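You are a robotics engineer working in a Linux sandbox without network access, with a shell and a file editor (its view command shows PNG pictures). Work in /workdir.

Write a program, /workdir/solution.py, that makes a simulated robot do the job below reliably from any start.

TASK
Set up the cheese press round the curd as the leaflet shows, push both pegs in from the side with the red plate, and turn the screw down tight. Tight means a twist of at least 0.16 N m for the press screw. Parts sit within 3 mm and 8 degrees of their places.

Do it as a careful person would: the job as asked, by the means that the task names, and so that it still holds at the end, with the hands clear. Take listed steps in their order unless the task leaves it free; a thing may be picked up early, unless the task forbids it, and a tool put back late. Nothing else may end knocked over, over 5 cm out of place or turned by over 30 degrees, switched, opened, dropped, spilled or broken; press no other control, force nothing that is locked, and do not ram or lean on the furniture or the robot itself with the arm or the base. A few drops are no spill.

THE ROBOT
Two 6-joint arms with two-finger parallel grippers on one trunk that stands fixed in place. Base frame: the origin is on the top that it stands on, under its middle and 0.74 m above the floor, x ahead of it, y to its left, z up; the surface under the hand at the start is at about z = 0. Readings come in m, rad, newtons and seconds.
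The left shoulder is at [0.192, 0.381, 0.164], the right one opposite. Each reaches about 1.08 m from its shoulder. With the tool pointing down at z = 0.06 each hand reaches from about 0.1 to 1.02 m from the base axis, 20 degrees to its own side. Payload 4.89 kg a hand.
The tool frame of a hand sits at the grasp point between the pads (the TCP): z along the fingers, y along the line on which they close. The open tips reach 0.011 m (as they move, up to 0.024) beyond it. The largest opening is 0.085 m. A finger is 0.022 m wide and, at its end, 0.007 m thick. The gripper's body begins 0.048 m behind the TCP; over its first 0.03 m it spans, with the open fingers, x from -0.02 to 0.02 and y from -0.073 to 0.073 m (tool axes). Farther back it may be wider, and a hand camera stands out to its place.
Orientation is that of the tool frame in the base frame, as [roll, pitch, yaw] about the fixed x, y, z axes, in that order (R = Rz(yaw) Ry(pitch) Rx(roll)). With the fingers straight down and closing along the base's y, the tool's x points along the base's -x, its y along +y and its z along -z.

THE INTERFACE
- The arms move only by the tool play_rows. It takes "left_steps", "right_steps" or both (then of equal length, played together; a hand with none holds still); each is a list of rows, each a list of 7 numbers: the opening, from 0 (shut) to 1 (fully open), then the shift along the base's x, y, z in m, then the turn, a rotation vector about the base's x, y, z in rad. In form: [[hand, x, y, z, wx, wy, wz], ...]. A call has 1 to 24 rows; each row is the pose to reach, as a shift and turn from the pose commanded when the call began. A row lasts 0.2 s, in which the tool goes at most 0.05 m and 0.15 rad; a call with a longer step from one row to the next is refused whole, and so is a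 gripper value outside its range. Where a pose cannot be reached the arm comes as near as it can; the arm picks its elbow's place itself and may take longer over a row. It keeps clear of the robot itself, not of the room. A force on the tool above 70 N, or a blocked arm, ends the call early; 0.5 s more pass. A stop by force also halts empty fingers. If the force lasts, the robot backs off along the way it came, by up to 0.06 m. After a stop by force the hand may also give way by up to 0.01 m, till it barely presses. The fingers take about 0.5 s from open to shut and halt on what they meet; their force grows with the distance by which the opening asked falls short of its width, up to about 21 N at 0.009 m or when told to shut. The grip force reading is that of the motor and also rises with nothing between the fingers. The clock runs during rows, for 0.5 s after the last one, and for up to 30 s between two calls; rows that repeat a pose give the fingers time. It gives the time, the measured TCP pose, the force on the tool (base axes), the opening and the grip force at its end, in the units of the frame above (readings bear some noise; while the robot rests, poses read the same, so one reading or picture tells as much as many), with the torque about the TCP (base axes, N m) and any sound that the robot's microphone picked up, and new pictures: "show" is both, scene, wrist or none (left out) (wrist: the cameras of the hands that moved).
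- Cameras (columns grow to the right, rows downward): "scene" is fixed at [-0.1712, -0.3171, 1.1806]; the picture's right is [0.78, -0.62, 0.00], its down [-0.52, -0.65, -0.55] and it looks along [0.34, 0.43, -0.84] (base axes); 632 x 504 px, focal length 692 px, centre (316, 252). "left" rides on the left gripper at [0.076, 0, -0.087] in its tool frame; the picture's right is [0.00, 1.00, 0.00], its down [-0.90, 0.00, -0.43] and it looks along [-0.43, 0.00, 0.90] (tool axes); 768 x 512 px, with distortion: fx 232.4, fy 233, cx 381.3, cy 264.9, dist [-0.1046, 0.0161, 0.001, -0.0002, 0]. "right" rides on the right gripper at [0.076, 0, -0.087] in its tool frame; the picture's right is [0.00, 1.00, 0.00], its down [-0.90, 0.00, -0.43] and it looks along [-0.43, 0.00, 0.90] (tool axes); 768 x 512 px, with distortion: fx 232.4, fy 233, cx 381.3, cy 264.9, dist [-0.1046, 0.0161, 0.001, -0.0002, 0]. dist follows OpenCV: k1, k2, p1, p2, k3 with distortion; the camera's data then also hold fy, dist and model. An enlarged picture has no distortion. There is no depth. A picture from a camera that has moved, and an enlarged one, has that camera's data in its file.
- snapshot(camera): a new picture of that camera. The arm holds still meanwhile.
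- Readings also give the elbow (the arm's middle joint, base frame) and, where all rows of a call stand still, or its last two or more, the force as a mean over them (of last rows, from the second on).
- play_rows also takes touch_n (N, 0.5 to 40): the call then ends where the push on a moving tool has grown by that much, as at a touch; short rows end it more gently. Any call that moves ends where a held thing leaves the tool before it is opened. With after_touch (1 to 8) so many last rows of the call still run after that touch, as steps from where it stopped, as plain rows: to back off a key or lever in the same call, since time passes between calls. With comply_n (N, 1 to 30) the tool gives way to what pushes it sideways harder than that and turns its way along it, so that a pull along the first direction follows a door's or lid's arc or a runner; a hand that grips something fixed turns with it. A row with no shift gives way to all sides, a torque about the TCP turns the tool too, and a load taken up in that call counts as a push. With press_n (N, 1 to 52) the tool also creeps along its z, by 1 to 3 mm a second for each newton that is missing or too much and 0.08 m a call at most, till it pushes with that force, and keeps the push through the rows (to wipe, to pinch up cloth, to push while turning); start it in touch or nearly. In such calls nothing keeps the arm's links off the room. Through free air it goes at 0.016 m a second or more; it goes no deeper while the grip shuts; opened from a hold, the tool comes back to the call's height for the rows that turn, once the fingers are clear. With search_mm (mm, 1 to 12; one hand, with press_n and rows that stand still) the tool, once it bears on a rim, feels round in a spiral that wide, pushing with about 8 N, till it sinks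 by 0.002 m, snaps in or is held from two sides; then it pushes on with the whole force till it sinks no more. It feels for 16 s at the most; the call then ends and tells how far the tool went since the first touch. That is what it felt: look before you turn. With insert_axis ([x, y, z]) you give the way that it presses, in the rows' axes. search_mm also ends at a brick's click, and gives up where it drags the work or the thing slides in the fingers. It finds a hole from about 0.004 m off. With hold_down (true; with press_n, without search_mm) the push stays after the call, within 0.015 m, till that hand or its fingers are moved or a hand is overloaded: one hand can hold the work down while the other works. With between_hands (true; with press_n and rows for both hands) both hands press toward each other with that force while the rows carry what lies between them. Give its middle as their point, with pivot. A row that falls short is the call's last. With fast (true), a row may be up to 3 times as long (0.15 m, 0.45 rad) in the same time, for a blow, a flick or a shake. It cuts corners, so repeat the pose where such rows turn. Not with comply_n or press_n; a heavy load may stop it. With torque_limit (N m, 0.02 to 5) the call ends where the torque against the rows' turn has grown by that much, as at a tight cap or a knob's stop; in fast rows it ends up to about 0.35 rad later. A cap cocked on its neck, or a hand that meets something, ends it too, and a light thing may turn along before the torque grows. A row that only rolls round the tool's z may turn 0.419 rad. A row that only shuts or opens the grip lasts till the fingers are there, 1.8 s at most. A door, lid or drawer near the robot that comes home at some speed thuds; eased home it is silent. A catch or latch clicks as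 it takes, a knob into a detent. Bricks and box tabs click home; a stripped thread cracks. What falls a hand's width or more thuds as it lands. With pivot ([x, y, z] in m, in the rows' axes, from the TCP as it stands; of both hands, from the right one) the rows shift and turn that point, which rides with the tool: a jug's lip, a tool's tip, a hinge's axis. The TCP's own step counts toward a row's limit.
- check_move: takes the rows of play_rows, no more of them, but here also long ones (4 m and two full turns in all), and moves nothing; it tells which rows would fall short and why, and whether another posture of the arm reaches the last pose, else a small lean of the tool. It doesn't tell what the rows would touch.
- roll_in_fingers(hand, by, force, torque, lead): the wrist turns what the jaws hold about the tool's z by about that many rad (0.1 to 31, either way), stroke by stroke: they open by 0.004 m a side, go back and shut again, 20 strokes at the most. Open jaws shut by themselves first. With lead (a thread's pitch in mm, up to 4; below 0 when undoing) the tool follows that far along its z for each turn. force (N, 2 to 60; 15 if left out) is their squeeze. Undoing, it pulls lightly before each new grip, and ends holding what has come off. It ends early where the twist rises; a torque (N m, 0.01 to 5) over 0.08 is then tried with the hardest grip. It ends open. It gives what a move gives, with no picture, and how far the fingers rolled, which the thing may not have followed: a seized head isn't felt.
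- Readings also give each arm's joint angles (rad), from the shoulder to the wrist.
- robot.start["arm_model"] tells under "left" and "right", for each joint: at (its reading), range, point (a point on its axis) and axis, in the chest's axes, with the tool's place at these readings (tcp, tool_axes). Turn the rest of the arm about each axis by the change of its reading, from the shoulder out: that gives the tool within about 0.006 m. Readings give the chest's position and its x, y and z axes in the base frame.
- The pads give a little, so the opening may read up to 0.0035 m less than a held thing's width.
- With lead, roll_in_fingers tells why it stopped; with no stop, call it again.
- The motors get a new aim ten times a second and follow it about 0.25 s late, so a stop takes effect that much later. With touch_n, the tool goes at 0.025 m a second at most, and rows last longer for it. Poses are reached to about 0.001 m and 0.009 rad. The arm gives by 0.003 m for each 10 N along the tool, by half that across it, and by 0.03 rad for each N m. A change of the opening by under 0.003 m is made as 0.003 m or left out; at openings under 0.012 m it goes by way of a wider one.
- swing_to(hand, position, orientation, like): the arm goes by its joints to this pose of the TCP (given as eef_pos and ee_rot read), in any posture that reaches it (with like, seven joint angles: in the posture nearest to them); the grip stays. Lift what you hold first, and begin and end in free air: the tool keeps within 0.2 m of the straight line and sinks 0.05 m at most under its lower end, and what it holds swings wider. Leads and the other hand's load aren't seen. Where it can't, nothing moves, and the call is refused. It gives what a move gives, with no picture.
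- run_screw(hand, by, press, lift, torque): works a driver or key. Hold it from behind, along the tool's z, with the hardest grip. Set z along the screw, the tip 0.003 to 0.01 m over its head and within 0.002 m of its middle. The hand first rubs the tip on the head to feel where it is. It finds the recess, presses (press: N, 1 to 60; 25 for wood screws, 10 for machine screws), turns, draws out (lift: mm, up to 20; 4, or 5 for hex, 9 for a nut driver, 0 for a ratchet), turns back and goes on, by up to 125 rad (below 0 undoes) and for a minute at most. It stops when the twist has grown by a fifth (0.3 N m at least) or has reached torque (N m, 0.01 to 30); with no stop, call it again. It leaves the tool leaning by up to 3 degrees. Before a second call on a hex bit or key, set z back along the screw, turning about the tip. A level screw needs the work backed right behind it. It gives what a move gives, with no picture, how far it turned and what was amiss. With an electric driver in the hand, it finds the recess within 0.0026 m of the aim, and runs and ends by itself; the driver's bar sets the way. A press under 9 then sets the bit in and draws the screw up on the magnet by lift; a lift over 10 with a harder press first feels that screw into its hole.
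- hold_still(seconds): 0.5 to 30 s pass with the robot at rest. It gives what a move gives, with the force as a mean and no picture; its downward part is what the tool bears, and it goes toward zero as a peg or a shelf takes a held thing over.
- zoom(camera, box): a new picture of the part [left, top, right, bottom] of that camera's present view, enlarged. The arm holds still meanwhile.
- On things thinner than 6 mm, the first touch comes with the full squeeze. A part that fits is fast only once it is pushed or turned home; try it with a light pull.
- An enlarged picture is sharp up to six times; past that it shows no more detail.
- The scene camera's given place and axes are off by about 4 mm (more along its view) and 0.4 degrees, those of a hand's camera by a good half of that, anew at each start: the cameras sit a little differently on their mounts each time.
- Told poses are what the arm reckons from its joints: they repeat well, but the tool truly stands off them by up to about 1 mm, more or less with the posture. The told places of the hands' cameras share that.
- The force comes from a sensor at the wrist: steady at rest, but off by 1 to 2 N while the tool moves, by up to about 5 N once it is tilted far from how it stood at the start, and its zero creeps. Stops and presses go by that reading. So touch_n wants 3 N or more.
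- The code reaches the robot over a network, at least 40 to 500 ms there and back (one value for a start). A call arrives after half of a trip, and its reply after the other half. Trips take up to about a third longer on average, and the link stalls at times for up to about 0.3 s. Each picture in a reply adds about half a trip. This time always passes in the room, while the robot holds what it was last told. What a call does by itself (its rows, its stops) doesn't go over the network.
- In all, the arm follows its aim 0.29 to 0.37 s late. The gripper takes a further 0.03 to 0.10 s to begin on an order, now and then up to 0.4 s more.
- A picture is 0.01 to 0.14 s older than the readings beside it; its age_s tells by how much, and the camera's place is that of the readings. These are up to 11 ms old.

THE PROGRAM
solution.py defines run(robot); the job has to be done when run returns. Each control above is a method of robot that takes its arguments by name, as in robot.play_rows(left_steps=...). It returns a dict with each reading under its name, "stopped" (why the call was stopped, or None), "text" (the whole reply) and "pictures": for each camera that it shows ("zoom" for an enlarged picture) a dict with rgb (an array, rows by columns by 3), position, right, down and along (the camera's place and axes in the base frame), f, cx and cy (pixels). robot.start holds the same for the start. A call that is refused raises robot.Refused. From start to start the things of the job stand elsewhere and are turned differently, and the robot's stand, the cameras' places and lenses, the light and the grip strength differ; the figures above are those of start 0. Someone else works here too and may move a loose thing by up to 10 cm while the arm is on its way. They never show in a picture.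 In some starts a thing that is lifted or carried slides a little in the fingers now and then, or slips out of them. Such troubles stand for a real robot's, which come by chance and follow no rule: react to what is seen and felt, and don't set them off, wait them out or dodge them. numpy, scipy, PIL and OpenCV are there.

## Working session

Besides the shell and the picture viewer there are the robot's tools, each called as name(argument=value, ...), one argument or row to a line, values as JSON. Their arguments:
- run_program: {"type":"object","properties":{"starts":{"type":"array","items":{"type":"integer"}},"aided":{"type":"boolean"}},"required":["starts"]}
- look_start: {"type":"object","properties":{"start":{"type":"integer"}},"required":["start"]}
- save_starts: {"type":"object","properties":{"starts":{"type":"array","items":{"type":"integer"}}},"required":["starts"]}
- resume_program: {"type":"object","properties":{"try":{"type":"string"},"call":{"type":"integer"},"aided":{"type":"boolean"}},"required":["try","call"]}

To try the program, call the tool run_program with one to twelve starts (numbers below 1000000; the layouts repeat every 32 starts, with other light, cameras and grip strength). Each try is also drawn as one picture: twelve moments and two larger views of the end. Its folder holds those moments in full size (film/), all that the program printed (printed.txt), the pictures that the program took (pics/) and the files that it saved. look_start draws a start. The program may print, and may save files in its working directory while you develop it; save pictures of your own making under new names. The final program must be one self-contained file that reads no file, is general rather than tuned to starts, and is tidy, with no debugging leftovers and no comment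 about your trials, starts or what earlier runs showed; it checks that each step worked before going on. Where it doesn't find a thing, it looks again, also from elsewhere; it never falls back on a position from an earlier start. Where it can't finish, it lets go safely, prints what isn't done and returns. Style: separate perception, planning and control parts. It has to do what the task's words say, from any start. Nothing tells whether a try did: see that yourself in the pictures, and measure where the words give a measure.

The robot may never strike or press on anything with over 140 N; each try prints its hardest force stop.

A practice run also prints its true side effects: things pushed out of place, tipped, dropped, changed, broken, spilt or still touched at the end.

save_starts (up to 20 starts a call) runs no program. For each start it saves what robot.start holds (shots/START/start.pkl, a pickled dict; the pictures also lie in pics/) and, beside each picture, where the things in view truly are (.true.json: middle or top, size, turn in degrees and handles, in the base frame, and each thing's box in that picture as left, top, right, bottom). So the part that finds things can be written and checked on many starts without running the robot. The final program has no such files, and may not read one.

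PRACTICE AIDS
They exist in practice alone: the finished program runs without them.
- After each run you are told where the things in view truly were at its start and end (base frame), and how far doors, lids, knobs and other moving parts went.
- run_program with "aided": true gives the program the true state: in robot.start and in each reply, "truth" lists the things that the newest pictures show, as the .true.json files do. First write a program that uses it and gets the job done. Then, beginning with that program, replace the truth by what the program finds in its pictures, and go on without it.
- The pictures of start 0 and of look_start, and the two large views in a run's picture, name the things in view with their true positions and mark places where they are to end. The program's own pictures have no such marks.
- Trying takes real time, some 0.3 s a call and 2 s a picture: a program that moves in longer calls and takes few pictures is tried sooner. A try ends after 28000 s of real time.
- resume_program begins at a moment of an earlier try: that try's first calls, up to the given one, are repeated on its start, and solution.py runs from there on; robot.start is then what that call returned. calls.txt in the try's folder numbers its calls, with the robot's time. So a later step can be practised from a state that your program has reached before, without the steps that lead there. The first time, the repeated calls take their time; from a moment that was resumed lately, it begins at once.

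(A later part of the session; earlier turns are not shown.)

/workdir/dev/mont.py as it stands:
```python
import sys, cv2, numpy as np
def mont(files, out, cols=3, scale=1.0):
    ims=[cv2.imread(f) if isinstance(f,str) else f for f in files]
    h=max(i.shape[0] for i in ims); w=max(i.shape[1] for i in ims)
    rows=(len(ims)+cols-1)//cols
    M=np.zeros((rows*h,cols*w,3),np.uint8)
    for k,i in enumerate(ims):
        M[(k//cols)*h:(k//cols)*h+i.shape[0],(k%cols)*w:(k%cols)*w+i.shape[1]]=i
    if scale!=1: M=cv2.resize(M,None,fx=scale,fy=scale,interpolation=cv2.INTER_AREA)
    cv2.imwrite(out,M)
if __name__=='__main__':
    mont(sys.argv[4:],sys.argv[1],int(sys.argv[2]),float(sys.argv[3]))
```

View /tmp/m.png

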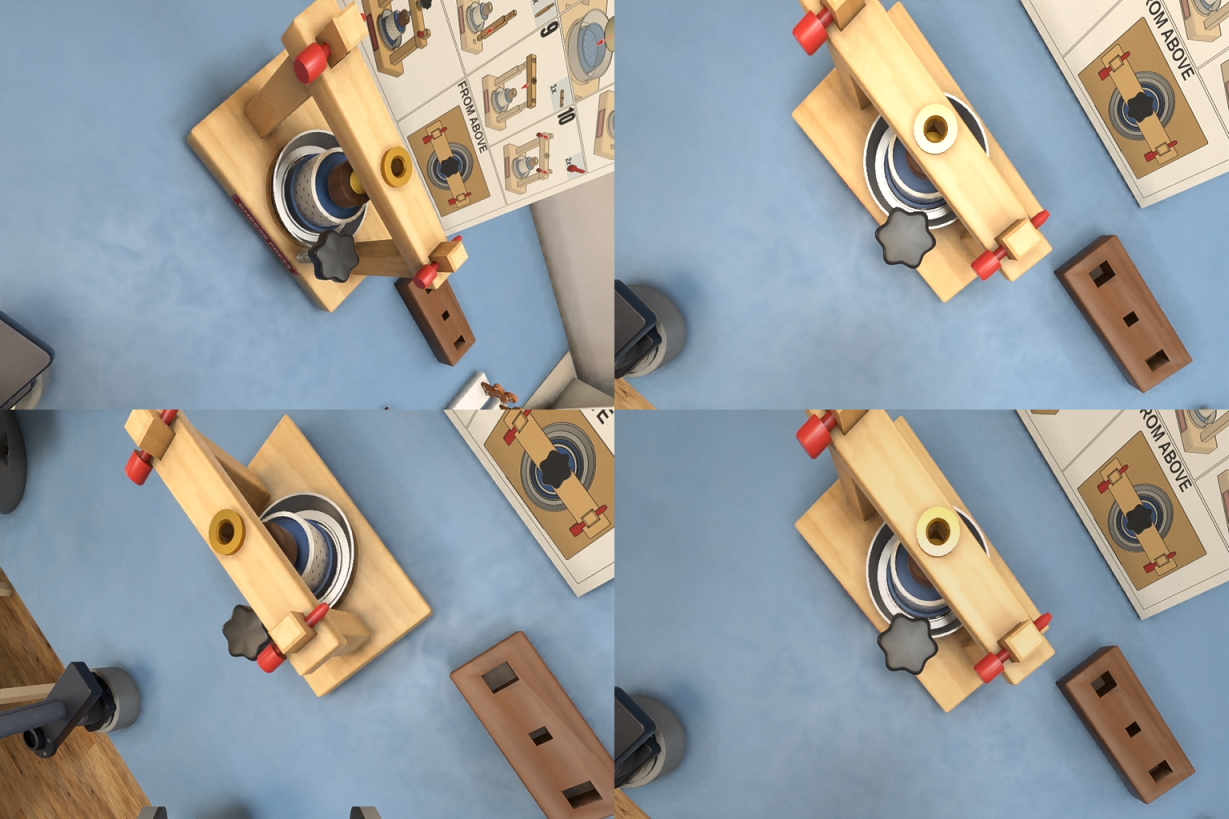

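```bash
cd /workdir && wc -l solution.py src/*.py && cat src/34_finder.py
```

```text
  3264 solution.py
    12 src/00_head.py
    87 src/10_geometry.py
   302 src/20_solids.py
   105 src/22_robot_shapes.py
   133 src/24_parts.py
   243 src/30_camera.py
   287 src/34_finder.py
   316 src/40_scene.py
    86 src/50_kinematics.py
   143 src/52_routes.py
    91 src/54_grasps.py
   128 src/55_places.py
   210 src/56_transfers.py
   136 src/57_shoves.py
   278 src/60_arm.py
   173 src/70_looking.py
   340 src/80_skills.py
   160 src/90_main.py
  6494 total
# ======================================================================================
# Perception: finding things on the table
# ======================================================================================

Sighting = namedtuple("Sighting", "kind T score support", defaults=(0.0, 0.0))

# A sighting with a score over SURE needs no second thought; one under DOUBTFUL is not believed.
SURE, DOUBTFUL = 0.75, 0.5

# A fit that reaches so far into the table is wrong, however well its visible edges agree.
SUNK = 0.01


def silhouette(view, sighting, grow=2, colour=None):
    """A mask of the pixels that a thing covers, or only its pieces of one colour, grown a little."""
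    mask = np.zeros(view.size[::-1], np.float32)
    for solid in BODIES[sighting.kind].solids:
        pixels = view.project(apply(sighting.T, solid.hull))
        pixels = np.round(pixels[pixels[:, 0] > -1e4]).astype(np.int32)
        if solid.colour and colour in (None, solid.colour) and len(pixels):
            cv2.fillConvexPoly(mask, cv2.convexHull(pixels), 1)
    return cv2.dilate(mask, np.ones((2 * grow + 1, 2 * grow + 1)))


def unexplained(view, known):
    """A mask of the pixels that show neither the robot nor a known thing in its own colours."""
    mask = view.unscreened.copy()
    for sighting in known:
        for colour in {solid.colour for solid in BODIES[sighting.kind].solids if solid.colour}:
            covered = silhouette(view, sighting, colour=colour) > 0
            mask[covered] *= 0 if colour == "paper" else 1 - likeness(view.tints[covered], colour)
    return mask


class Layers:
    """Level slices of the space over a part of the table, coloured as the unmasked parts of views show them."""

    def __init__(self, views, masks, low, high, cell=3 * MM):
        self.views, self.masks, self.low, self.cell = views, masks, np.asarray(low, float), cell
        self.shape = tuple(np.round((high - self.low) / cell).astype(int))
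        self.forget()

    def forget(self):
        """Drops the coloured slices made so far, which take much memory."""
        self.pictures, self.sheets = {None: self.masks}, {}

    def summed(self, pictures, z):
        """One picture for each view, laid on the level z and added up."""
        cells = np.array([[0, self.cell, self.low[0]], [self.cell, 0, self.low[1]], [0, 0, z], [0, 0, 1]])
        return sum(cv2.warpPerspective(picture, view.lens @ inverse(view.pose)[:3] @ cells, self.shape[::-1],
                                       flags=cv2.INTER_LINEAR | cv2.WARP_INVERSE_MAP)
                   for view, picture in zip(self.views, pictures))

    def sheet(self, colour, level):
        """For each cell of a level: the share of the views that show this colour there (None: their number)."""
        if colour not in self.pictures:
            self.pictures[colour] = [mask * likeness(view.tints, colour) for view, mask in zip(self.views, self.masks)]
        if (colour, level) not in self.sheets:
            total = self.summed(self.pictures[colour], level * self.cell)
            self.sheets[colour, level] = (total / (self.sheet(None, level) + 0.2) if colour else total).astype(np.float16)
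        return self.sheets[colour, level]

    @cached_property
    def table(self):
        """A mask of the cells well within the table: the floor beyond its edges has the colour of the kit's wood."""
        bare = np.argwhere(ndimage.binary_opening(self.sheet("table", 0) > 0.5, np.ones((4, 4))))
        mask = np.zeros(self.shape, np.uint8)
        if len(bare):
            cv2.fillConvexPoly(mask, cv2.convexHull(bare[:, ::-1].astype(np.int32)), 1)
        return ndimage.binary_erosion(mask, iterations=round(0.015 / self.cell), border_value=1)

    def match(self, template, cells, yaw):
        """How well a template fits with its middle over each of the cells."""
        points, colours, weights = template
        steps = np.round(apply(turn(Z, yaw), points) / self.cell).astype(int)
        score = np.zeros(len(cells[0]), np.float32)
        for (i, j, level), colour, weight in zip(steps, colours, weights):
            flat = (cells[0] + i) * self.shape[1] + cells[1] + j
            score += np.float32(weight) * self.sheet(colour, level).take(flat, mode="clip")
        return score


def template_of(kind, rest):
    """Points that should show the thing's colours (weights over 0) and points beside it that should not."""
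    points, normals, colours = (a[skin_of(kind)[2].astype(bool)] for a in skin_of(kind))
    reach = np.clip(BODIES[kind].radius / 8, 6 * MM, 0.02)
    points, normals = apply(rest, points), normals @ rest[:3, :3].T
    inside, beside = points - MM * normals, points + reach * unit(normals * [1, 1, 0])
    clear = cKDTree(points[:, :2]).query(beside[:, :2])[0] > 0.7 * reach
    groups = [(inside, np.flatnonzero(normals[:, 2] > -0.45), 1.0), (beside, np.flatnonzero(clear), -0.7)]
    rng = np.random.default_rng(0)
    groups = [(p, rng.permutation(chosen)[:60], weight) for p, chosen, weight in groups]
    return (np.vstack([p[chosen] for p, chosen, _ in groups]), np.concatenate([colours[chosen] for _, chosen, _ in groups]),
            np.concatenate([np.full(len(chosen), weight / max(len(chosen), 1)) for _, chosen, weight in groups]))


def candidates(layers, kind, rest, count):
    """Rough sightings: the poses of this way of resting that go best with the colours."""
    body, template = BODIES[kind], template_of(kind, rest)
    points, colours, weights = template
    k = np.argmin(np.hypot(points[:, 0], points[:, 1]) + (weights < 0) + (colours != Counter(colours).most_common(1)[0][0]))
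    spread_by = int(np.hypot(*points[k, :2]) / layers.cell) + 1
    likely = ndimage.maximum_filter(layers.sheet(colours[k], round(points[k, 2] / layers.cell)) > 0.4, 2 * spread_by + 3)
    stride = max(1, int(body.radius / 0.06))
    cells = tuple(stride * c for c in np.nonzero((likely & layers.table)[::stride, ::stride]))
    if not len(cells[0]):
        return []
    upright = abs(rest[2, 2]) > 0.99
    span = 2 * np.pi / (FOLDS.get(kind, np.inf) if upright else 1)
    width = np.hypot(points[:, 0], points[:, 1]).max()
    yaws = np.linspace(0, span, max(1, int(span * width / (2.2 * stride * layers.cell))), endpoint=False)
    scores = np.array([layers.match(template, cells, yaw) for yaw in yaws])
    places = np.column_stack(cells) * layers.cell + layers.low
    found = []
    while len(found) < count and scores.max() > 0.3:
        a, c = np.unravel_index(np.argmax(scores), scores.shape)
        found.append(Sighting(kind, shift(*places[c], 0) @ turn(Z, yaws[a]) @ rest, scores[a, c]))
        alike = np.abs(wrap(yaws - yaws[a])) < (4 if upright and kind != "rest" else 2.2)
        scores[np.ix_(alike, np.linalg.norm(places - places[c], axis=1) < 0.7 * width + 0.01)] = 0
    return found


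def resting_guess(kind, T, spread=0.01, give=1.0):
    """A guess that a thing is about here and rests as it does now; `give` loosens its height and lean."""
    if not leans(kind, T):
        T = levelled(kind, T)
    if abs(lowest_point(kind, T)) < 3 * MM:
        T = shift(-lowest_point(kind, T) * Z) @ T
    body, axis = BODIES[kind], T[:3, 2]
    middle = apply(T, body.middle)
    if abs(axis[2]) > 0.9:
        spin = 1e-4 if kind not in FOLDS and kind != "screw" else 0.2
        lean = 1e-5 if kind == "base" else 0.004 * give
        return Guess(body, T, [spread, spread, 0.7 * MM * give, lean, lean, spin], shift(*middle[:2], lowest_point(kind, T)))
    roll = 0.3 if kind == "screw" else 0.004 * give
    return Guess(body, T, [0.7 * MM * give, spread, spread, 0.2, 0.008 * give, roll], frame(middle, axis, Z))


def nearest_views(views, kind, T, scenery, count=5):
    """The views that show a thing best."""
    points = apply(T, skin_of(kind)[0][::len(skin_of(kind)[0]) // 12])

    def merit(view):
        pixels = view.project(points)
        shown = view.shows(pixels, 5) & (np.linalg.norm(points - view.eye, axis=1) < 0.8)
        shown[shown] = view.unscreened[tuple(pixels[shown].astype(int).T[::-1])] > 0
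        shown[shown] = ~hidden(points[shown], view.eye, scenery)
        return shown.mean() ** 2 * view.lens[0, 0] / np.linalg.norm(view.eye - points.mean(0)) * (shown.mean() > 0.3)

    merits = np.array([merit(view) for view in views])
    return [views[i] for i in np.argsort(-merits)[:count] if merits[i] > 0]


def judge(kind, guess, views, scenery, spans):
    """Fits a guess to the views; the score tells how well the thing's edges and colours then agree."""
    if views:
        fit_edges([guess], views, scenery, spans)
    if not views or lowest_point(kind, guess.T) < -SUNK:
        return Sighting(kind, guess.T)
    return Sighting(kind, guess.T, guess.support * colour_match(kind, guess.T, views, scenery) ** 0.5, guess.support)


def settle(kind, T, views, scenery, spread=0.01, give=1.0):
    """Fits a resting thing to the views, from a pose that is off by about `spread`."""
    spans = (7 * MM, 3 * MM, 1.5 * MM) if spread > 5 * MM else (2 * spread + MM, 2 * MM, MM)
    return judge(kind, resting_guess(kind, T, spread, give), views, scenery, spans)


def best_of(sightings):
    return max(sightings, key=lambda sighting: sighting.score)


def unless_bettered(sighting, others, margin=0.02):
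    """A sighting, or the best of the others if that is clearly better."""
    return best_of([sighting] + [other for other in others if other.score > sighting.score + margin])


def track(kind, T, views, scenery, spread, give=1.0):
    """Fits a resting thing that most likely is still where it was."""
    stayed = judge(kind, resting_guess(kind, T, spread, give), views, scenery, (1.5 * MM, MM))
    return unless_bettered(stayed, [settle(kind, T, views, scenery, spread, give)])


def fit_held(kind, poses, tool, gap, views, scenery):
    """Fits a held part from the poses it has had, first that in which it was taken; it may have slid or swung since."""
    pads = tool @ shift(0, 0, 0.01)
    doubt = np.array([2 * MM, 0.5 * MM, MM, 0.008, 0.04, 0.02])
    squeeze = tool @ np.diag([1, max((gap + PAD_GIVE) / CURD_WIDTH, 0.8) if kind == "curd" else 1, 1, 1]) @ inverse(tool)

    def fit(start, loose=1.0, spans=(4 * MM, 2 * MM, MM)):
        sighting = judge(kind, Guess(BODIES[kind], squeeze @ start, loose * doubt, pads), views, scenery, spans)
        P = inverse(squeeze) @ sighting.T
        return sighting._replace(T=frame(P[:3, 3], P[:3, 2], P[:3, 0]))

    def merit(sighting):
        """A screw that has swung by a turn or two of its thread looks much the same, so that takes clear evidence."""
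        return sighting.score - 15 * min(distance(sighting.T, poses[0]), 6 * MM) * (kind == "screw")

    found = [fit(T) for T in poses]
    if kind == "screw":
        found += [fit(T @ tipped(degrees, Z), spans=spans) for T in poses for degrees in (0, 15, 30, 45)
                  for spans in ((1.5 * MM, MM), (3 * MM, 1.5 * MM, MM))]
    best = max(found, key=merit)
    if best.score < SURE:
        slides = [shift(MM * np.array(v)) for v in ((0, 0, 0), (0, 0, 6), (0, 0, 13), (7, 0, 0), (-7, 0, 0))]
        swings = [turn(Y, angle) for angle in (0.07, -0.07, 0.16, -0.16, 0.3, -0.3)]
        others = [best_of(fit(pads @ slip @ inverse(pads) @ T, 3.0, (7 * MM, 3 * MM)) for slip in slides + swings) for T in poses]
        best = unless_bettered(best, [fit(other.T) for other in others], 0.05)
    return best


def polish(sighting, views, scenery):
    """The best fit among a sighting and the poses that look much like it, propped-up ones included."""
    kind, best = sighting.kind, sighting
    views = nearest_views(views, kind, sighting.T, scenery)
    turns = {"post": (90, 45, 135) if sighting.T[2, 2] > 0.9 else (90,), "screw": (20, 40)}.get(kind, ())
    for degrees in turns:
        T = sighting.T @ tipped(degrees, Z)
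        best = best_of([best, settle(kind, T, views, scenery)])
    propped = settle(kind, best.T, views, scenery, give=12)
    if propped.score > best.score + 0.06 and lowest_point(kind, propped.T) > -3 * MM:
        best = propped
    return best


def red_plate_seen(T, views, scenery):
    """In how many views the base's red plate shows where this pose has it; a part of it counts in proportion."""
    plate = apply(T, list(itertools.product(np.linspace(-0.035, 0.035, 8), [-0.0686], [0.011, 0.018, 0.025])))
    red = 0.0
    for view in views:
        pixels = view.project(plate)
        shown = view.shows(pixels) & (unit(plate - view.eye) @ T[:3, 1] > 0.1)
        shown[shown] = ~hidden(plate[shown], view.eye, scenery + view.screens)
        columns, rows = np.round(pixels[shown]).astype(int).T
        red += likeness(view.tints[rows, columns], "red").sum() / len(plate)
    return red


def overlap(a, b):
    """How much two sighted things would stand in each other, from 0 to 1."""
    def share(p, q):
        points = apply(inverse(q.T) @ p.T, skin_of(p.kind)[0] - MM * skin_of(p.kind)[1])
        return np.mean(BODIES[q.kind].depth(points, MM) < 0)

    return max(share(a, b), share(b, a))


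def find_things(views, wanted, known, low, high, least, propped=None):
    """Looks for things of the wanted kinds within a rectangle: flat on the table, or else in poses that `propped` accepts."""
    missing, found, fitted = Counter(wanted), [], []
    layers = Layers(views, [unexplained(view, known) for view in views], low, high)
    scenery = [(BODIES[sighting.kind], sighting.T) for sighting in known]
    for kind, count in missing.items():
        rough = [sighting for rest in (perches_of(kind) if propped else rests_of(kind))
                 for sighting in candidates(layers, kind, rest, count + 1)]
        rough = (s for s in sorted(rough, key=lambda s: -s.score) if not any(overlap(s, other) > 0.3 for other in known))
        for _, T, *_ in itertools.islice(rough, 16):
            fitted.append(settle(kind, T, nearest_views(views, kind, T, scenery, 4), scenery, give=30 if propped else 1))
        layers.forget()
    for sighting in sorted(fitted, key=lambda sighting: -sighting.score):
        leeway = 0.25 if propped and sighting.score > SURE else 0.1
        if missing[sighting.kind] and sighting.score > least - 0.2 and all(overlap(sighting, o) < leeway for o in known + found):
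            sighting = polish(sighting, views, scenery + [(BODIES[other.kind], other.T) for other in found])
            if sighting.score > least and (not propped or propped(sighting)):
                found.append(sighting)
                missing[sighting.kind] -= 1
    return found


def map_table(views, known, low, high, cell):
    """Where the table ends on the left, and over each cell the height of whatever unknown thing stands there."""
    masks = [view.unscreened * np.maximum(likeness(view.tints, "table"),
                                          1 - np.max([silhouette(view, sighting, 3) for sighting in known], 0)) for view in views]
    layers = Layers(views, masks, low, high, cell)
    seen, bare = layers.sheet(None, 0) > 0.9, layers.sheet("table", 0) > 0.5
    edge = np.flatnonzero(bare.sum(0) > 0.3 * seen.sum(0) + 10).max()
    heights = np.zeros(layers.shape)
    for level in range(1, int(0.28 / cell)):
        count, table = layers.sheet(None, level).astype(float), layers.sheet("table", level)
        filled = table * (count + 0.2) < np.maximum(0.5, 0.12 * count)
        if level == 1:
            standing = ndimage.binary_opening(filled & (count > 1.5), np.ones((2, 2)))
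            standing[:, edge - 2:] = standing[:int((-0.05 - low[0]) / cell)] = False
            near = ndimage.binary_dilation(standing, iterations=2)
        standing &= filled
        heights[standing | (near & filled & (count > 2.5) & (level * cell < 0.09))] = (level + 0.5) * cell
    return low[1] + edge * cell, heights + 0.005 * (heights > 0)
```

```bash
cd /workdir && cat /tmp/p17.py
```

```text
exec(open('/workdir/dev/replay.py').read())
R=Run('063_start17')
ns=R.between(641,653); views=R.views(*ns)
os.system('python dev/mont.py /tmp/m.png 2 0.8 '+' '.join(R.by[n]['pic'] for n in ns))
S=R.rig.scene
spot=np.array([0.304,-0.118,0.119]); low,high=np.maximum(spot - [0.3, 0.3, 1], S.LOW), np.minimum(spot + [0.3, 0.3, 1], S.HIGH)
known=S.known()
layers=Layers(views,[unexplained(v,known) for v in views],low[:2],high[:2])
scenery=S.scenery()
rough=[s for rest in perches_of('screw') for s in candidates(layers,'screw',rest,2)]
def show(s):
    ov=max(overlap(s,o) for o in known)
    f=settle('screw',s.T,nearest_views(views,'screw',s.T,scenery,4),scenery,give=30)
    print(round(s.score,2),np.round(apply(s.T,BODIES['screw'].middle),3),np.round(s.T[:3,2],2),'ov',round(ov,2),'->',round(f.score,2),round(f.support,2),np.round(apply(f.T,BODIES['screw'].middle),3),np.round(f.T[:3,2],2), [ (o.kind,round(overlap(f,o),2)) for o in known if overlap(f,o)>0],S.bears(f))
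    return f
for s in sorted(rough,key=lambda s:-s.score)[:18]: show(s)
print('true'); f=show(Sighting('screw',shift(0.305,-0.118,0.036))); print(polish(f,views,scenery)[2:])
```

```bash
cd /workdir && cat src/40_scene.py && python /tmp/p17.py 2>&1 | tail -30
```

```text
# ======================================================================================
# Perception: what is known of the table
# ======================================================================================

OPEN_PADS = Body([Block((-0.011, 0.04255, -0.027), (0.011, 0.04915, 0.0104), place=turn(Z, a)) for a in (0, np.pi)],
                 spacing=1.5 * MM)


class Thing:
    """A thing of a known kind. T is its pose, or None while it is in a hand or its whereabouts are unknown.

    A part that sits in the press is `fitted`; `side` then tells the two posts and the two pegs apart."""

    def __init__(self, kind):
        self.kind, self.body = kind, BODIES[kind]
        self.T, self.held, self.fitted, self.side = None, False, False, 0

    @property
    def middle(self):
        return apply(self.T, self.body.middle)

    @property
    def corners(self):
        return corners_of(self.body, self.T)


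class Scene:
    """The kit's parts, the other known things, and a map of whatever else stands on the table.

    When a part can't be had otherwise, `trim` is taken off the mapped things, which are drawn some millimetres too large,
    and at the last `brush` off the known ones, so that the fingers may just brush them."""

    LOW, HIGH, CELL = np.array([-0.1, -0.95, 0.0]), np.array([0.7, 0.9, 0.4]), 0.005

    # The wall beyond the table, the table's length, and the edge of the open door as seen from the table's left end.
    WALL, LENGTH, DOOR = 0.715, 1.92, frame((-0.06, 0.1, 0), Z, (0.369, 0.929, 0))

    def __init__(self, bases):
        self.parts = [Thing(kind) for kind in KIT]
        self.bystanders = [Thing(kind) for kind in BYSTANDERS]
        self.base = self.parts[0]
        self.bases, self.stand = bases, stand_capsules(bases)
        self.left_edge = 0.45
        self.heights = self.clutter = None
        self.trim = self.brush = 0.0

    def known(self, ignore=()):
        return [thing for thing in self.parts + self.bystanders if thing.T is not None and thing not in ignore]

    def scenery(self, ignore=()):
        return [(thing.body, thing.T) for thing in self.known(ignore)]

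    def of_kind(self, *kinds):
        return [thing for thing in self.parts + self.bystanders if thing.kind in kinds]

    def missing(self):
        return [part for part in self.parts if part.T is None and not part.held]

    def loose(self):
        return [part for part in self.parts[1:] if part.T is not None and not part.fitted]

    def fitted(self, kind, side=0):
        return next((part for part in self.parts if part.fitted and part.kind == kind and part.side == side), None)

    def press(self):
        return [self.base] + [part for part in self.parts if part.fitted]

    def move_press(self, T):
        """Puts the base at a new pose, together with all that sits on it."""
        change = T @ inverse(self.base.T)
        for part in self.press():
            part.T = change @ part.T

    def distance_to_room(self, points):
        """How far points are from the walls, the curtain at the table's right end, and the door and its handle at its left."""
        x, y, z = points.T
        along, behind, _ = apply(inverse(shift(self.left_edge * Y) @ self.DOOR), points).T
        right = y - self.left_edge + self.LENGTH
        curtain, door = beyond(x + 0.08, right - 0.17), beyond(-along - 0.025, -behind - 0.01)
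        return np.min([self.WALL - x, right, curtain, door, beyond(0.03 - along, -behind - 0.075, z - 0.3)], 0)

    def distance(self, points, within, ignore=()):
        """How far points are from all things and from the room; a lower bound beyond `within`."""
        flat = points.reshape(-1, 3)
        within = np.broadcast_to(within, points.shape[:-1]).ravel()
        free = self.distance_to_room(flat)
        low = np.flatnonzero(flat[:, 2] < 0.29 + within)
        if self.clutter is not None:
            cells = (flat[low] - self.LOW) / self.CELL
            free[low] = np.minimum(free[low], ndimage.map_coordinates(self.clutter, cells.T, order=1, mode="nearest") + self.trim)
        for thing in self.known(ignore):
            offset = flat[low] - thing.middle
            near = low[np.einsum("ij,ij->i", offset, offset) < (thing.body.radius + within[low]) ** 2]
            if len(near):
                depth = thing.body.depth(apply(inverse(thing.T), flat[near]), within[near])
                free[near] = np.minimum(free[near], depth + self.brush)
        return free.reshape(points.shape[:-1])

    # ---- finding things anew

    def bears(self, sighting):
        """Whether a thing so seen would be within the room and lie on the table or against something."""
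        points = apply(sighting.T, skin_of(sighting.kind)[0])
        flat = points[:, 2].min() < 5 * MM and not leans(sighting.kind, sighting.T)
        return self.distance_to_room(points).min() > -0.015 and (flat or self.distance(points, 0.02).min() < 8 * MM)

    def lowered(self, kind, T):
        """The pose at which a thing, lowered from some way over the pose T, meets the table or another thing."""
        heights = np.arange(0.09, -0.06, -2 * MM)
        points = apply(T, skin_of(kind)[0][::3]) + heights[:, None, None] * Z
        blocked = np.minimum(self.distance(points, 2 * MM), points[..., 2]).min(1) < -MM
        return shift(heights[max(np.argmax(np.append(blocked, True)) - 1, 0)] * Z) @ T

    def find_at(self, thing, poses, views):
        """Looks for a missing thing at and about some poses, where its colours may not set it off from its neighbours."""
        kind, scenery = thing.kind, self.scenery()
        near = nearest_views(views, kind, poses[0], scenery, 4)
        if len(near) > 1:
            sightings = [settle(kind, T, near, scenery, give=30) for T in poses]
            best = best_of([Sighting(kind, None)] + [s for s in sightings if s.score > DOUBTFUL and self.bears(s)
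                                                     and all(overlap(s, other) < 0.1 for other in self.known())])
            thing.T = best.T

    def find(self, things, views, least, low=LOW, high=HIGH, propped=None):
        """Looks in the views for those of the things whose whereabouts are unknown."""
        things = [thing for thing in things if thing.T is None and not thing.held]
        kinds = [thing.kind for thing in things]
        for sighting in find_things(views, kinds, self.known(), low[:2], high[:2], least, propped) if things else ():
            next(thing for thing in things if thing.kind == sighting.kind and thing.T is None).T = sighting.T

    def take_stock(self, views):
        """Finds all things in views of the whole table: first the plainest, which serve to align the cameras."""
        for thing in self.known():
            thing.T = None
        self.find(self.of_kind("base", "hoop", "dish", "drainer", "holder", "saucer"), views, 0.58)
        landmarks = {thing: resting_guess(thing.kind, thing.T) for thing in self.known()}
        if len(landmarks) > 2:
            fit_edges(list(landmarks.values()), views, (), (5 * MM, 2.5 * MM, 1.5 * MM), list({view.camera for view in views}))
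        for thing, guess in landmarks.items():
            thing.T = guess.T
        self.find(self.of_kind("leaflet", "beam", "base"), views, 0.55)
        for least in (0.65, 0.52):
            self.find(self.parts + self.bystanders, views, least)
        self.map_rest(views)

    def face_base(self, views):
        """Turns the base's pose so that the red plate is on its -y side; tells whether the views leave no doubt of that."""
        poses = [self.base.T, self.base.T @ turn(Z, np.pi)]
        red = [red_plate_seen(T, views, self.scenery([self.base])) for T in poses]
        self.base.T = poses[int(np.argmax(red))]
        return max(red) > 0.6 + 4 * min(red)

    def map_rest(self, views):
        """Maps the table's left edge and all that is not among the known things."""
        self.left_edge, heights = map_table(views, self.known(), self.LOW[:2], self.HIGH[:2], self.CELL)
        self.set_clutter(heights, self.known())

    def footprint(self, thing):
        """A mask of the table's cells that a thing covers."""
        covered = np.zeros(np.round((self.HIGH - self.LOW)[:2] / self.CELL).astype(int), np.uint8)
        cells = np.round((apply(thing.T, skin_of(thing.kind)[0]) - self.LOW) / self.CELL).astype(np.int32)
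        return cv2.fillConvexPoly(covered, cv2.convexHull(cells[:, [1, 0]].copy()), 1) > 0

    def set_clutter(self, heights, explained):
        """Takes heights over the table's cells as obstacles, except at the things that explain them."""
        covered = np.any([heights < 0] + [self.footprint(thing) for thing in explained], 0)
        self.heights = np.where(ndimage.binary_dilation(covered, iterations=3), 0, heights)
        levels = np.arange(0, self.HIGH[2], self.CELL, np.float32)
        squared = np.ones((*heights.shape, len(levels)), np.float32)
        for z in levels[levels < self.heights.max()]:
            beside = (ndimage.distance_transform_edt(self.heights <= z) * self.CELL).astype(np.float32)
            np.minimum(squared, beside[..., None] ** 2 + np.maximum(levels - z, 0) ** 2, out=squared)
        self.clutter = np.sqrt(squared) - self.CELL / 2

    # ---- keeping known things up to date

    def refit(self, thing, views, spread=0.01, give=1.0, load=(), least=DOUBTFUL):
        """Fits a thing from its last pose, keeps the result if it is believable, and gives its score."""
        give *= 6 if leans(thing.kind, thing.T) and not thing.fitted else 1
        scenery = self.scenery([thing]) + list(load)

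        def tried(poses):
            return [settle(thing.kind, T, views, scenery, spread, give) for T in poses]

        sighting = track(thing.kind, thing.T, views, scenery, spread, give)
        if thing.kind in ("peg", "screw") and thing.fitted:
            sighting = unless_bettered(sighting, tried(thing.T @ shift(k * 0.005 * Z) for k in range(-5, 5) if k))
        if thing.kind == "screw":
            sighting = unless_bettered(sighting, tried(sighting.T @ tipped(degrees, Z) for degrees in (15, 30, 45)))
        score = max(sighting.score, sighting.support - 0.3)
        if score > least:
            if thing is self.base:
                self.move_press(sighting.T)
            thing.T = sighting.T
        return score

    def relocate(self, thing, views):
        """Looks for a loose thing at and near its last pose; tells whether it was found."""
        scenery, middle = self.scenery([thing]), thing.middle[:2]
        best = best_of([polish(settle(thing.kind, thing.T, views, scenery), views, scenery)]
                       + find_things(views, [thing.kind], self.known([thing]), middle - 0.25, middle + 0.25, 0.65))
        if best.score > DOUBTFUL:
            thing.T = best.T
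        return best.score > DOUBTFUL

    def press_stands(self, views, load=()):
        """Whether the views plainly show the press at its last pose: by its beam if that is on, or else by its base."""
        beam = self.fitted("beam")
        return (beam is not None and self.refit(beam, views, 0.0015, 0.5, load, SURE) > SURE
                or self.refit(self.base, views, 0.003, load=load, least=0.85) > 0.85)

    def relocate_press(self, views, load=()):
        """Looks for the base, with all that sits on it, at and near its last pose; tells whether it was found."""
        last, others = self.base.T, self.known(self.press())
        riders = [(part.body, inverse(last) @ part.T) for part in self.press()[1:]]
        layers = Layers(views, [unexplained(view, others) for view in views], last[:2, 3] - 0.3, last[:2, 3] + 0.3)

        def fit(T, *spreads):
            for spread in spreads:
                scenery = self.scenery(self.press()) + list(load) + [(body, T @ rider) for body, rider in riders]
                sighting = track("base", T, views, scenery, spread)
                T = sighting.T
            return sighting

        starts = [T if T[:3, 0] @ last[:3, 0] > 0 else T @ turn(Z, np.pi)
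                  for _, T, *_ in candidates(layers, "base", rests_of("base")[0], 4)]
        best = unless_bettered(fit(last, 0.003), [fit(T, 0.01, 0.003) for T in [last] + starts])
        if best.score > DOUBTFUL:
            self.move_press(best.T)
        return best.score > DOUBTFUL

    def calibrate(self, camera, carrier, views):
        """Fits a camera's mount to views of the base and of the open pads; tells whether the result is sound."""
        before = camera.correction
        base = resting_guess("base", self.base.T)
        pads = Guess(OPEN_PADS, np.eye(4), [0.4 * MM, 0.1 * MM, 0.5 * MM, 0.002, 0.002, 0.002], np.eye(4), carrier)
        fit_edges([base, pads], views, self.scenery([self.base]), (6 * MM, 3 * MM, 1.5 * MM, MM, 0.6 * MM), [camera])
        if base.support < SURE:
            camera.correction = before
            return False
        self.move_press(base.T)
        camera.calibrated = True
        return True

    def showing(self, thing, views, low, high):
        """The views that show a thing best, if there are several and it lies within a region."""
        near = nearest_views(views, thing.kind, thing.T, self.scenery([thing]), 4)
        return near if len(near) > 1 and np.all((thing.middle > low) & (thing.middle < high)) else []

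    def colour_seen(self, thing, views):
        return colour_match(thing.kind, thing.T, views, self.scenery([thing]))

    def check_seated(self, part, views):
        """Books a fitted part as loose if it is plainly seen off its place.

        The drainer may ride on the ring in the dish; it shows little of its colour there, and is told by its edges alone."""
        scenery = self.scenery([part])
        if part.kind == "drainer":
            starts = [part.T] + [shift(apply(turn(Z, k * np.pi / 3), [0.008, 0, 2 * MM])) @ part.T for k in range(6)]
            best = max((settle("drainer", T, views, scenery, 0.004, 5) for T in starts), key=lambda sighting: sighting.support)
            plain = best.support > max(0.72, settle("drainer", part.T, views, scenery, 0.5 * MM, 0.5).support + 0.1)
        else:
            best = track(part.kind, part.T, views, scenery, 0.006, 3)
            plain = best.score > 0.65
        if plain and np.linalg.norm((apply(best.T, part.body.middle) - part.middle) * [1, 1, 0.4]) > 2 * MM:
            part.T, part.fitted = best.T, False

    def holds_curd(self, thing):
        """Whether a thing is the drainer with the curd in it, which hides too much of it for its colour to tell."""
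        curd, = self.of_kind("curd")
        return thing.kind == "drainer" and curd.T is not None and np.linalg.norm(curd.middle - thing.middle) < 0.025

    def review_press(self, views, low, high):
        """Follows the base if it has moved, and books those of its parts that have left their places as loose or missing."""
        near = self.showing(self.base, views, low, high)
        if near and not self.press_stands(near):
            self.relocate_press(views)
        top = self.press()[-1]
        exposed = self.of_kind("drainer", "curd") if top.kind == "curd" else [top]
        for part in self.press()[:0:-1]:
            near, scenery = self.showing(part, views, low, high), self.scenery([part])
            if not near or part.kind in ("drainer", "curd", "follower") and part not in exposed + self.press()[-1:]:
                continue
            if part.kind in ("beam", "peg", "screw"):
                self.refit(part, near, 0.002, 3 if part.kind == "screw" else 0.5)
            elif part in exposed:
                self.check_seated(part, near)
            if self.colour_seen(part, near) < 0.25 and track(part.kind, part.T, near, scenery, MM).support < 0.45:
                part.T, part.fitted = None, False
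        top.fitted = all(part.fitted for part in exposed)

    def rest_on_base(self, part):
        """Lifts a loose part onto the base's top if it seems to reach a little into that."""
        sunk = BASE_TOP - lowest_point(part.kind, inverse(self.base.T) @ part.T)
        if 0 < sunk < 3.5 * MM and overlap(part, self.base) > 0:
            part.T = shift(sunk * Z) @ part.T

    def review(self, views, low=LOW, high=HIGH):
        """Brings up to date what fresh views show of a region: things may have been moved, knocked or dropped."""
        self.review_press([view for view in views if view.camera.calibrated] or views, low, high)
        doubted = {}
        for thing in self.known(self.press()):
            near = self.showing(thing, views, low, high)
            if near and not self.holds_curd(thing) and self.refit(thing, near) < 0.6:
                doubted[thing] = thing.T if self.colour_seen(thing, near) > 0.5 else None
                thing.T = None
        for least, propped in ((0.65, None), (0.6, self.bears), (0.52, None)):
            self.find(self.missing() + [thing for thing in doubted if thing in self.bystanders], views, least, low, high, propped)
        for thing, T in doubted.items():
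            if thing.T is None and T is not None and all(overlap(Sighting(thing.kind, T), o) < 0.1 for o in self.known()):
                thing.T = T
        for part in self.loose():
            self.rest_on_base(part)
        if self.heights is not None:
            mapped = [thing for thing in self.known() if np.mean(self.heights[self.footprint(thing)] > 0) > 0.5]
            self.set_clutter(self.heights, mapped)
0.56 [ 0.331 -0.139  0.044] [ 0.04 -0.26  0.97] ov 0.21 -> 0.16 0.31 [ 0.329 -0.141  0.054] [ 0.   -0.09  1.  ] [('base', np.float64(0.16))] True
0.55 [ 0.301 -0.109  0.08 ] [-0.04 -0.26  0.97] ov 0.0 -> 0.51 0.8 [ 0.306 -0.112  0.079] [-0.02 -0.2   0.98] [('base', np.float64(0.01))] True
0.54 [ 0.31  -0.121  0.129] [0. 0. 1.] ov 0.0 -> 0.18 0.34 [ 0.308 -0.119  0.129] [ 0.01 -0.05  1.  ] [] False
0.54 [ 0.337 -0.157  0.044] [0.17 0.19 0.97] ov 0.21 -> 0.22 0.44 [ 0.343 -0.153  0.045] [0.08 0.16 0.98] [('base', np.float64(0.21)), ('post', np.float64(0.1))] True
0.53 [ 0.349 -0.154  0.042] [-0.42  0.06  0.9 ] ov 0.19 -> 0.16 0.38 [ 0.354 -0.153  0.032] [-0.46 -0.05  0.89] [('base', np.float64(0.2)), ('dish', np.float64(0.0)), ('post', np.float64(0.1))] True
0.52 [ 0.34  -0.148  0.044] [-0.25 -0.07  0.97] ov 0.21 -> 0.0 0.0 [ 0.346 -0.151  0.033] [-0.24 -0.08  0.97] [('base', np.float64(0.18)), ('post', np.float64(0.08))] True
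0.52 [ 0.298 -0.103  0.082] [0. 0. 1.] ov 0.0 -> 0.18 0.34 [ 0.297 -0.102  0.08 ] [ 0.09 -0.15  0.98] [] True
0.52 [ 0.322 -0.133  0.042] [ 0.23 -0.36  0.9 ] ov 0.22 -> 0.0 0.0 [ 0.331 -0.129  0.024] [ 0.19 -0.48  0.86] [('base', np.float64(0.22)), ('dish', np.float64(0.02)), ('post', np.float64(0.02))] True
0.51 [ 0.301 -0.112  0.08 ] [ 0.   -0.26  0.97] ov 0.0 -> 0.56 0.85 [ 0.305 -0.114  0.079] [-0.01 -0.13  0.99] [] True
0.51 [ 0.334 -0.154  0.044] [0.08 0.25 0.97] ov 0.21 -> 0.0 0.0 [ 0.338 -0.156  0.028] [0.09 0.21 0.97] [('base', np.float64(0.18)), ('dish', np.float64(0.02)), ('post', np.float64(0.07))] True
0.51 [ 0.34  -0.145  0.048] [ 0.02 -0.26 -0.97] ov 0.66 -> 0.26 0.42 [ 0.344 -0.144  0.055] [ 0.18 -0.33 -0.93] [('base', np.float64(0.52)), ('post', np.float64(0.1))] True
0.5 [ 0.34  -0.157  0.048] [ 0.12 -0.23 -0.97] ov 0.65 -> 0.34 0.47 [ 0.343 -0.159  0.044] [ 0.09 -0.27 -0.96] [('base', np.float64(0.59)), ('post', np.float64(0.04))] True
0.5 [ 0.319 -0.139  0.084] [ 0.06 -0.25 -0.97] ov 0.0 -> 0.18 0.3 [ 0.322 -0.142  0.083] [ 0.12 -0.22 -0.97] [('base', np.float64(0.01))] True
0.5 [ 0.313 -0.133  0.129] [ 0. -0. -1.] ov 0.0 -> 0.2 0.31 [ 0.313 -0.13   0.132] [-0.01  0.04 -1.  ] [] False
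0.5 [ 0.313 -0.118  0.104] [0. 0. 1.] ov 0.0 -> 0.3 0.51 [ 0.313 -0.118  0.096] [-0.14  0.02  0.99] [('dish', np.float64(0.01))] True
0.49 [ 0.292 -0.115  0.078] [0.18 0.39 0.9 ] ov 0.0 -> 0.2 0.33 [ 0.293 -0.111  0.072] [0.23 0.34 0.91] [] True
0.49 [ 0.337 -0.148  0.048] [ 0.24 -0.47 -0.85] ov 0.58 -> 0.25 0.44 [ 0.341 -0.144  0.041] [ 0.27 -0.3  -0.92] [('base', np.float64(0.56)), ('post', np.float64(0.04))] True
0.49 [ 0.319 -0.142  0.048] [-0.12  0.23 -0.97] ov 0.65 -> 0.17 0.28 [ 0.321 -0.144  0.051] [-0.19  0.25 -0.95] [('base', np.float64(0.6))] True
true
0.0 [ 0.305 -0.118  0.08 ] [0. 0. 1.] ov 0.0 -> 0.65 0.94 [ 0.305 -0.119  0.079] [ 0. -0.  1.] [] True
(np.float64(0.6500420957238214), 0.9422901951033179)
```

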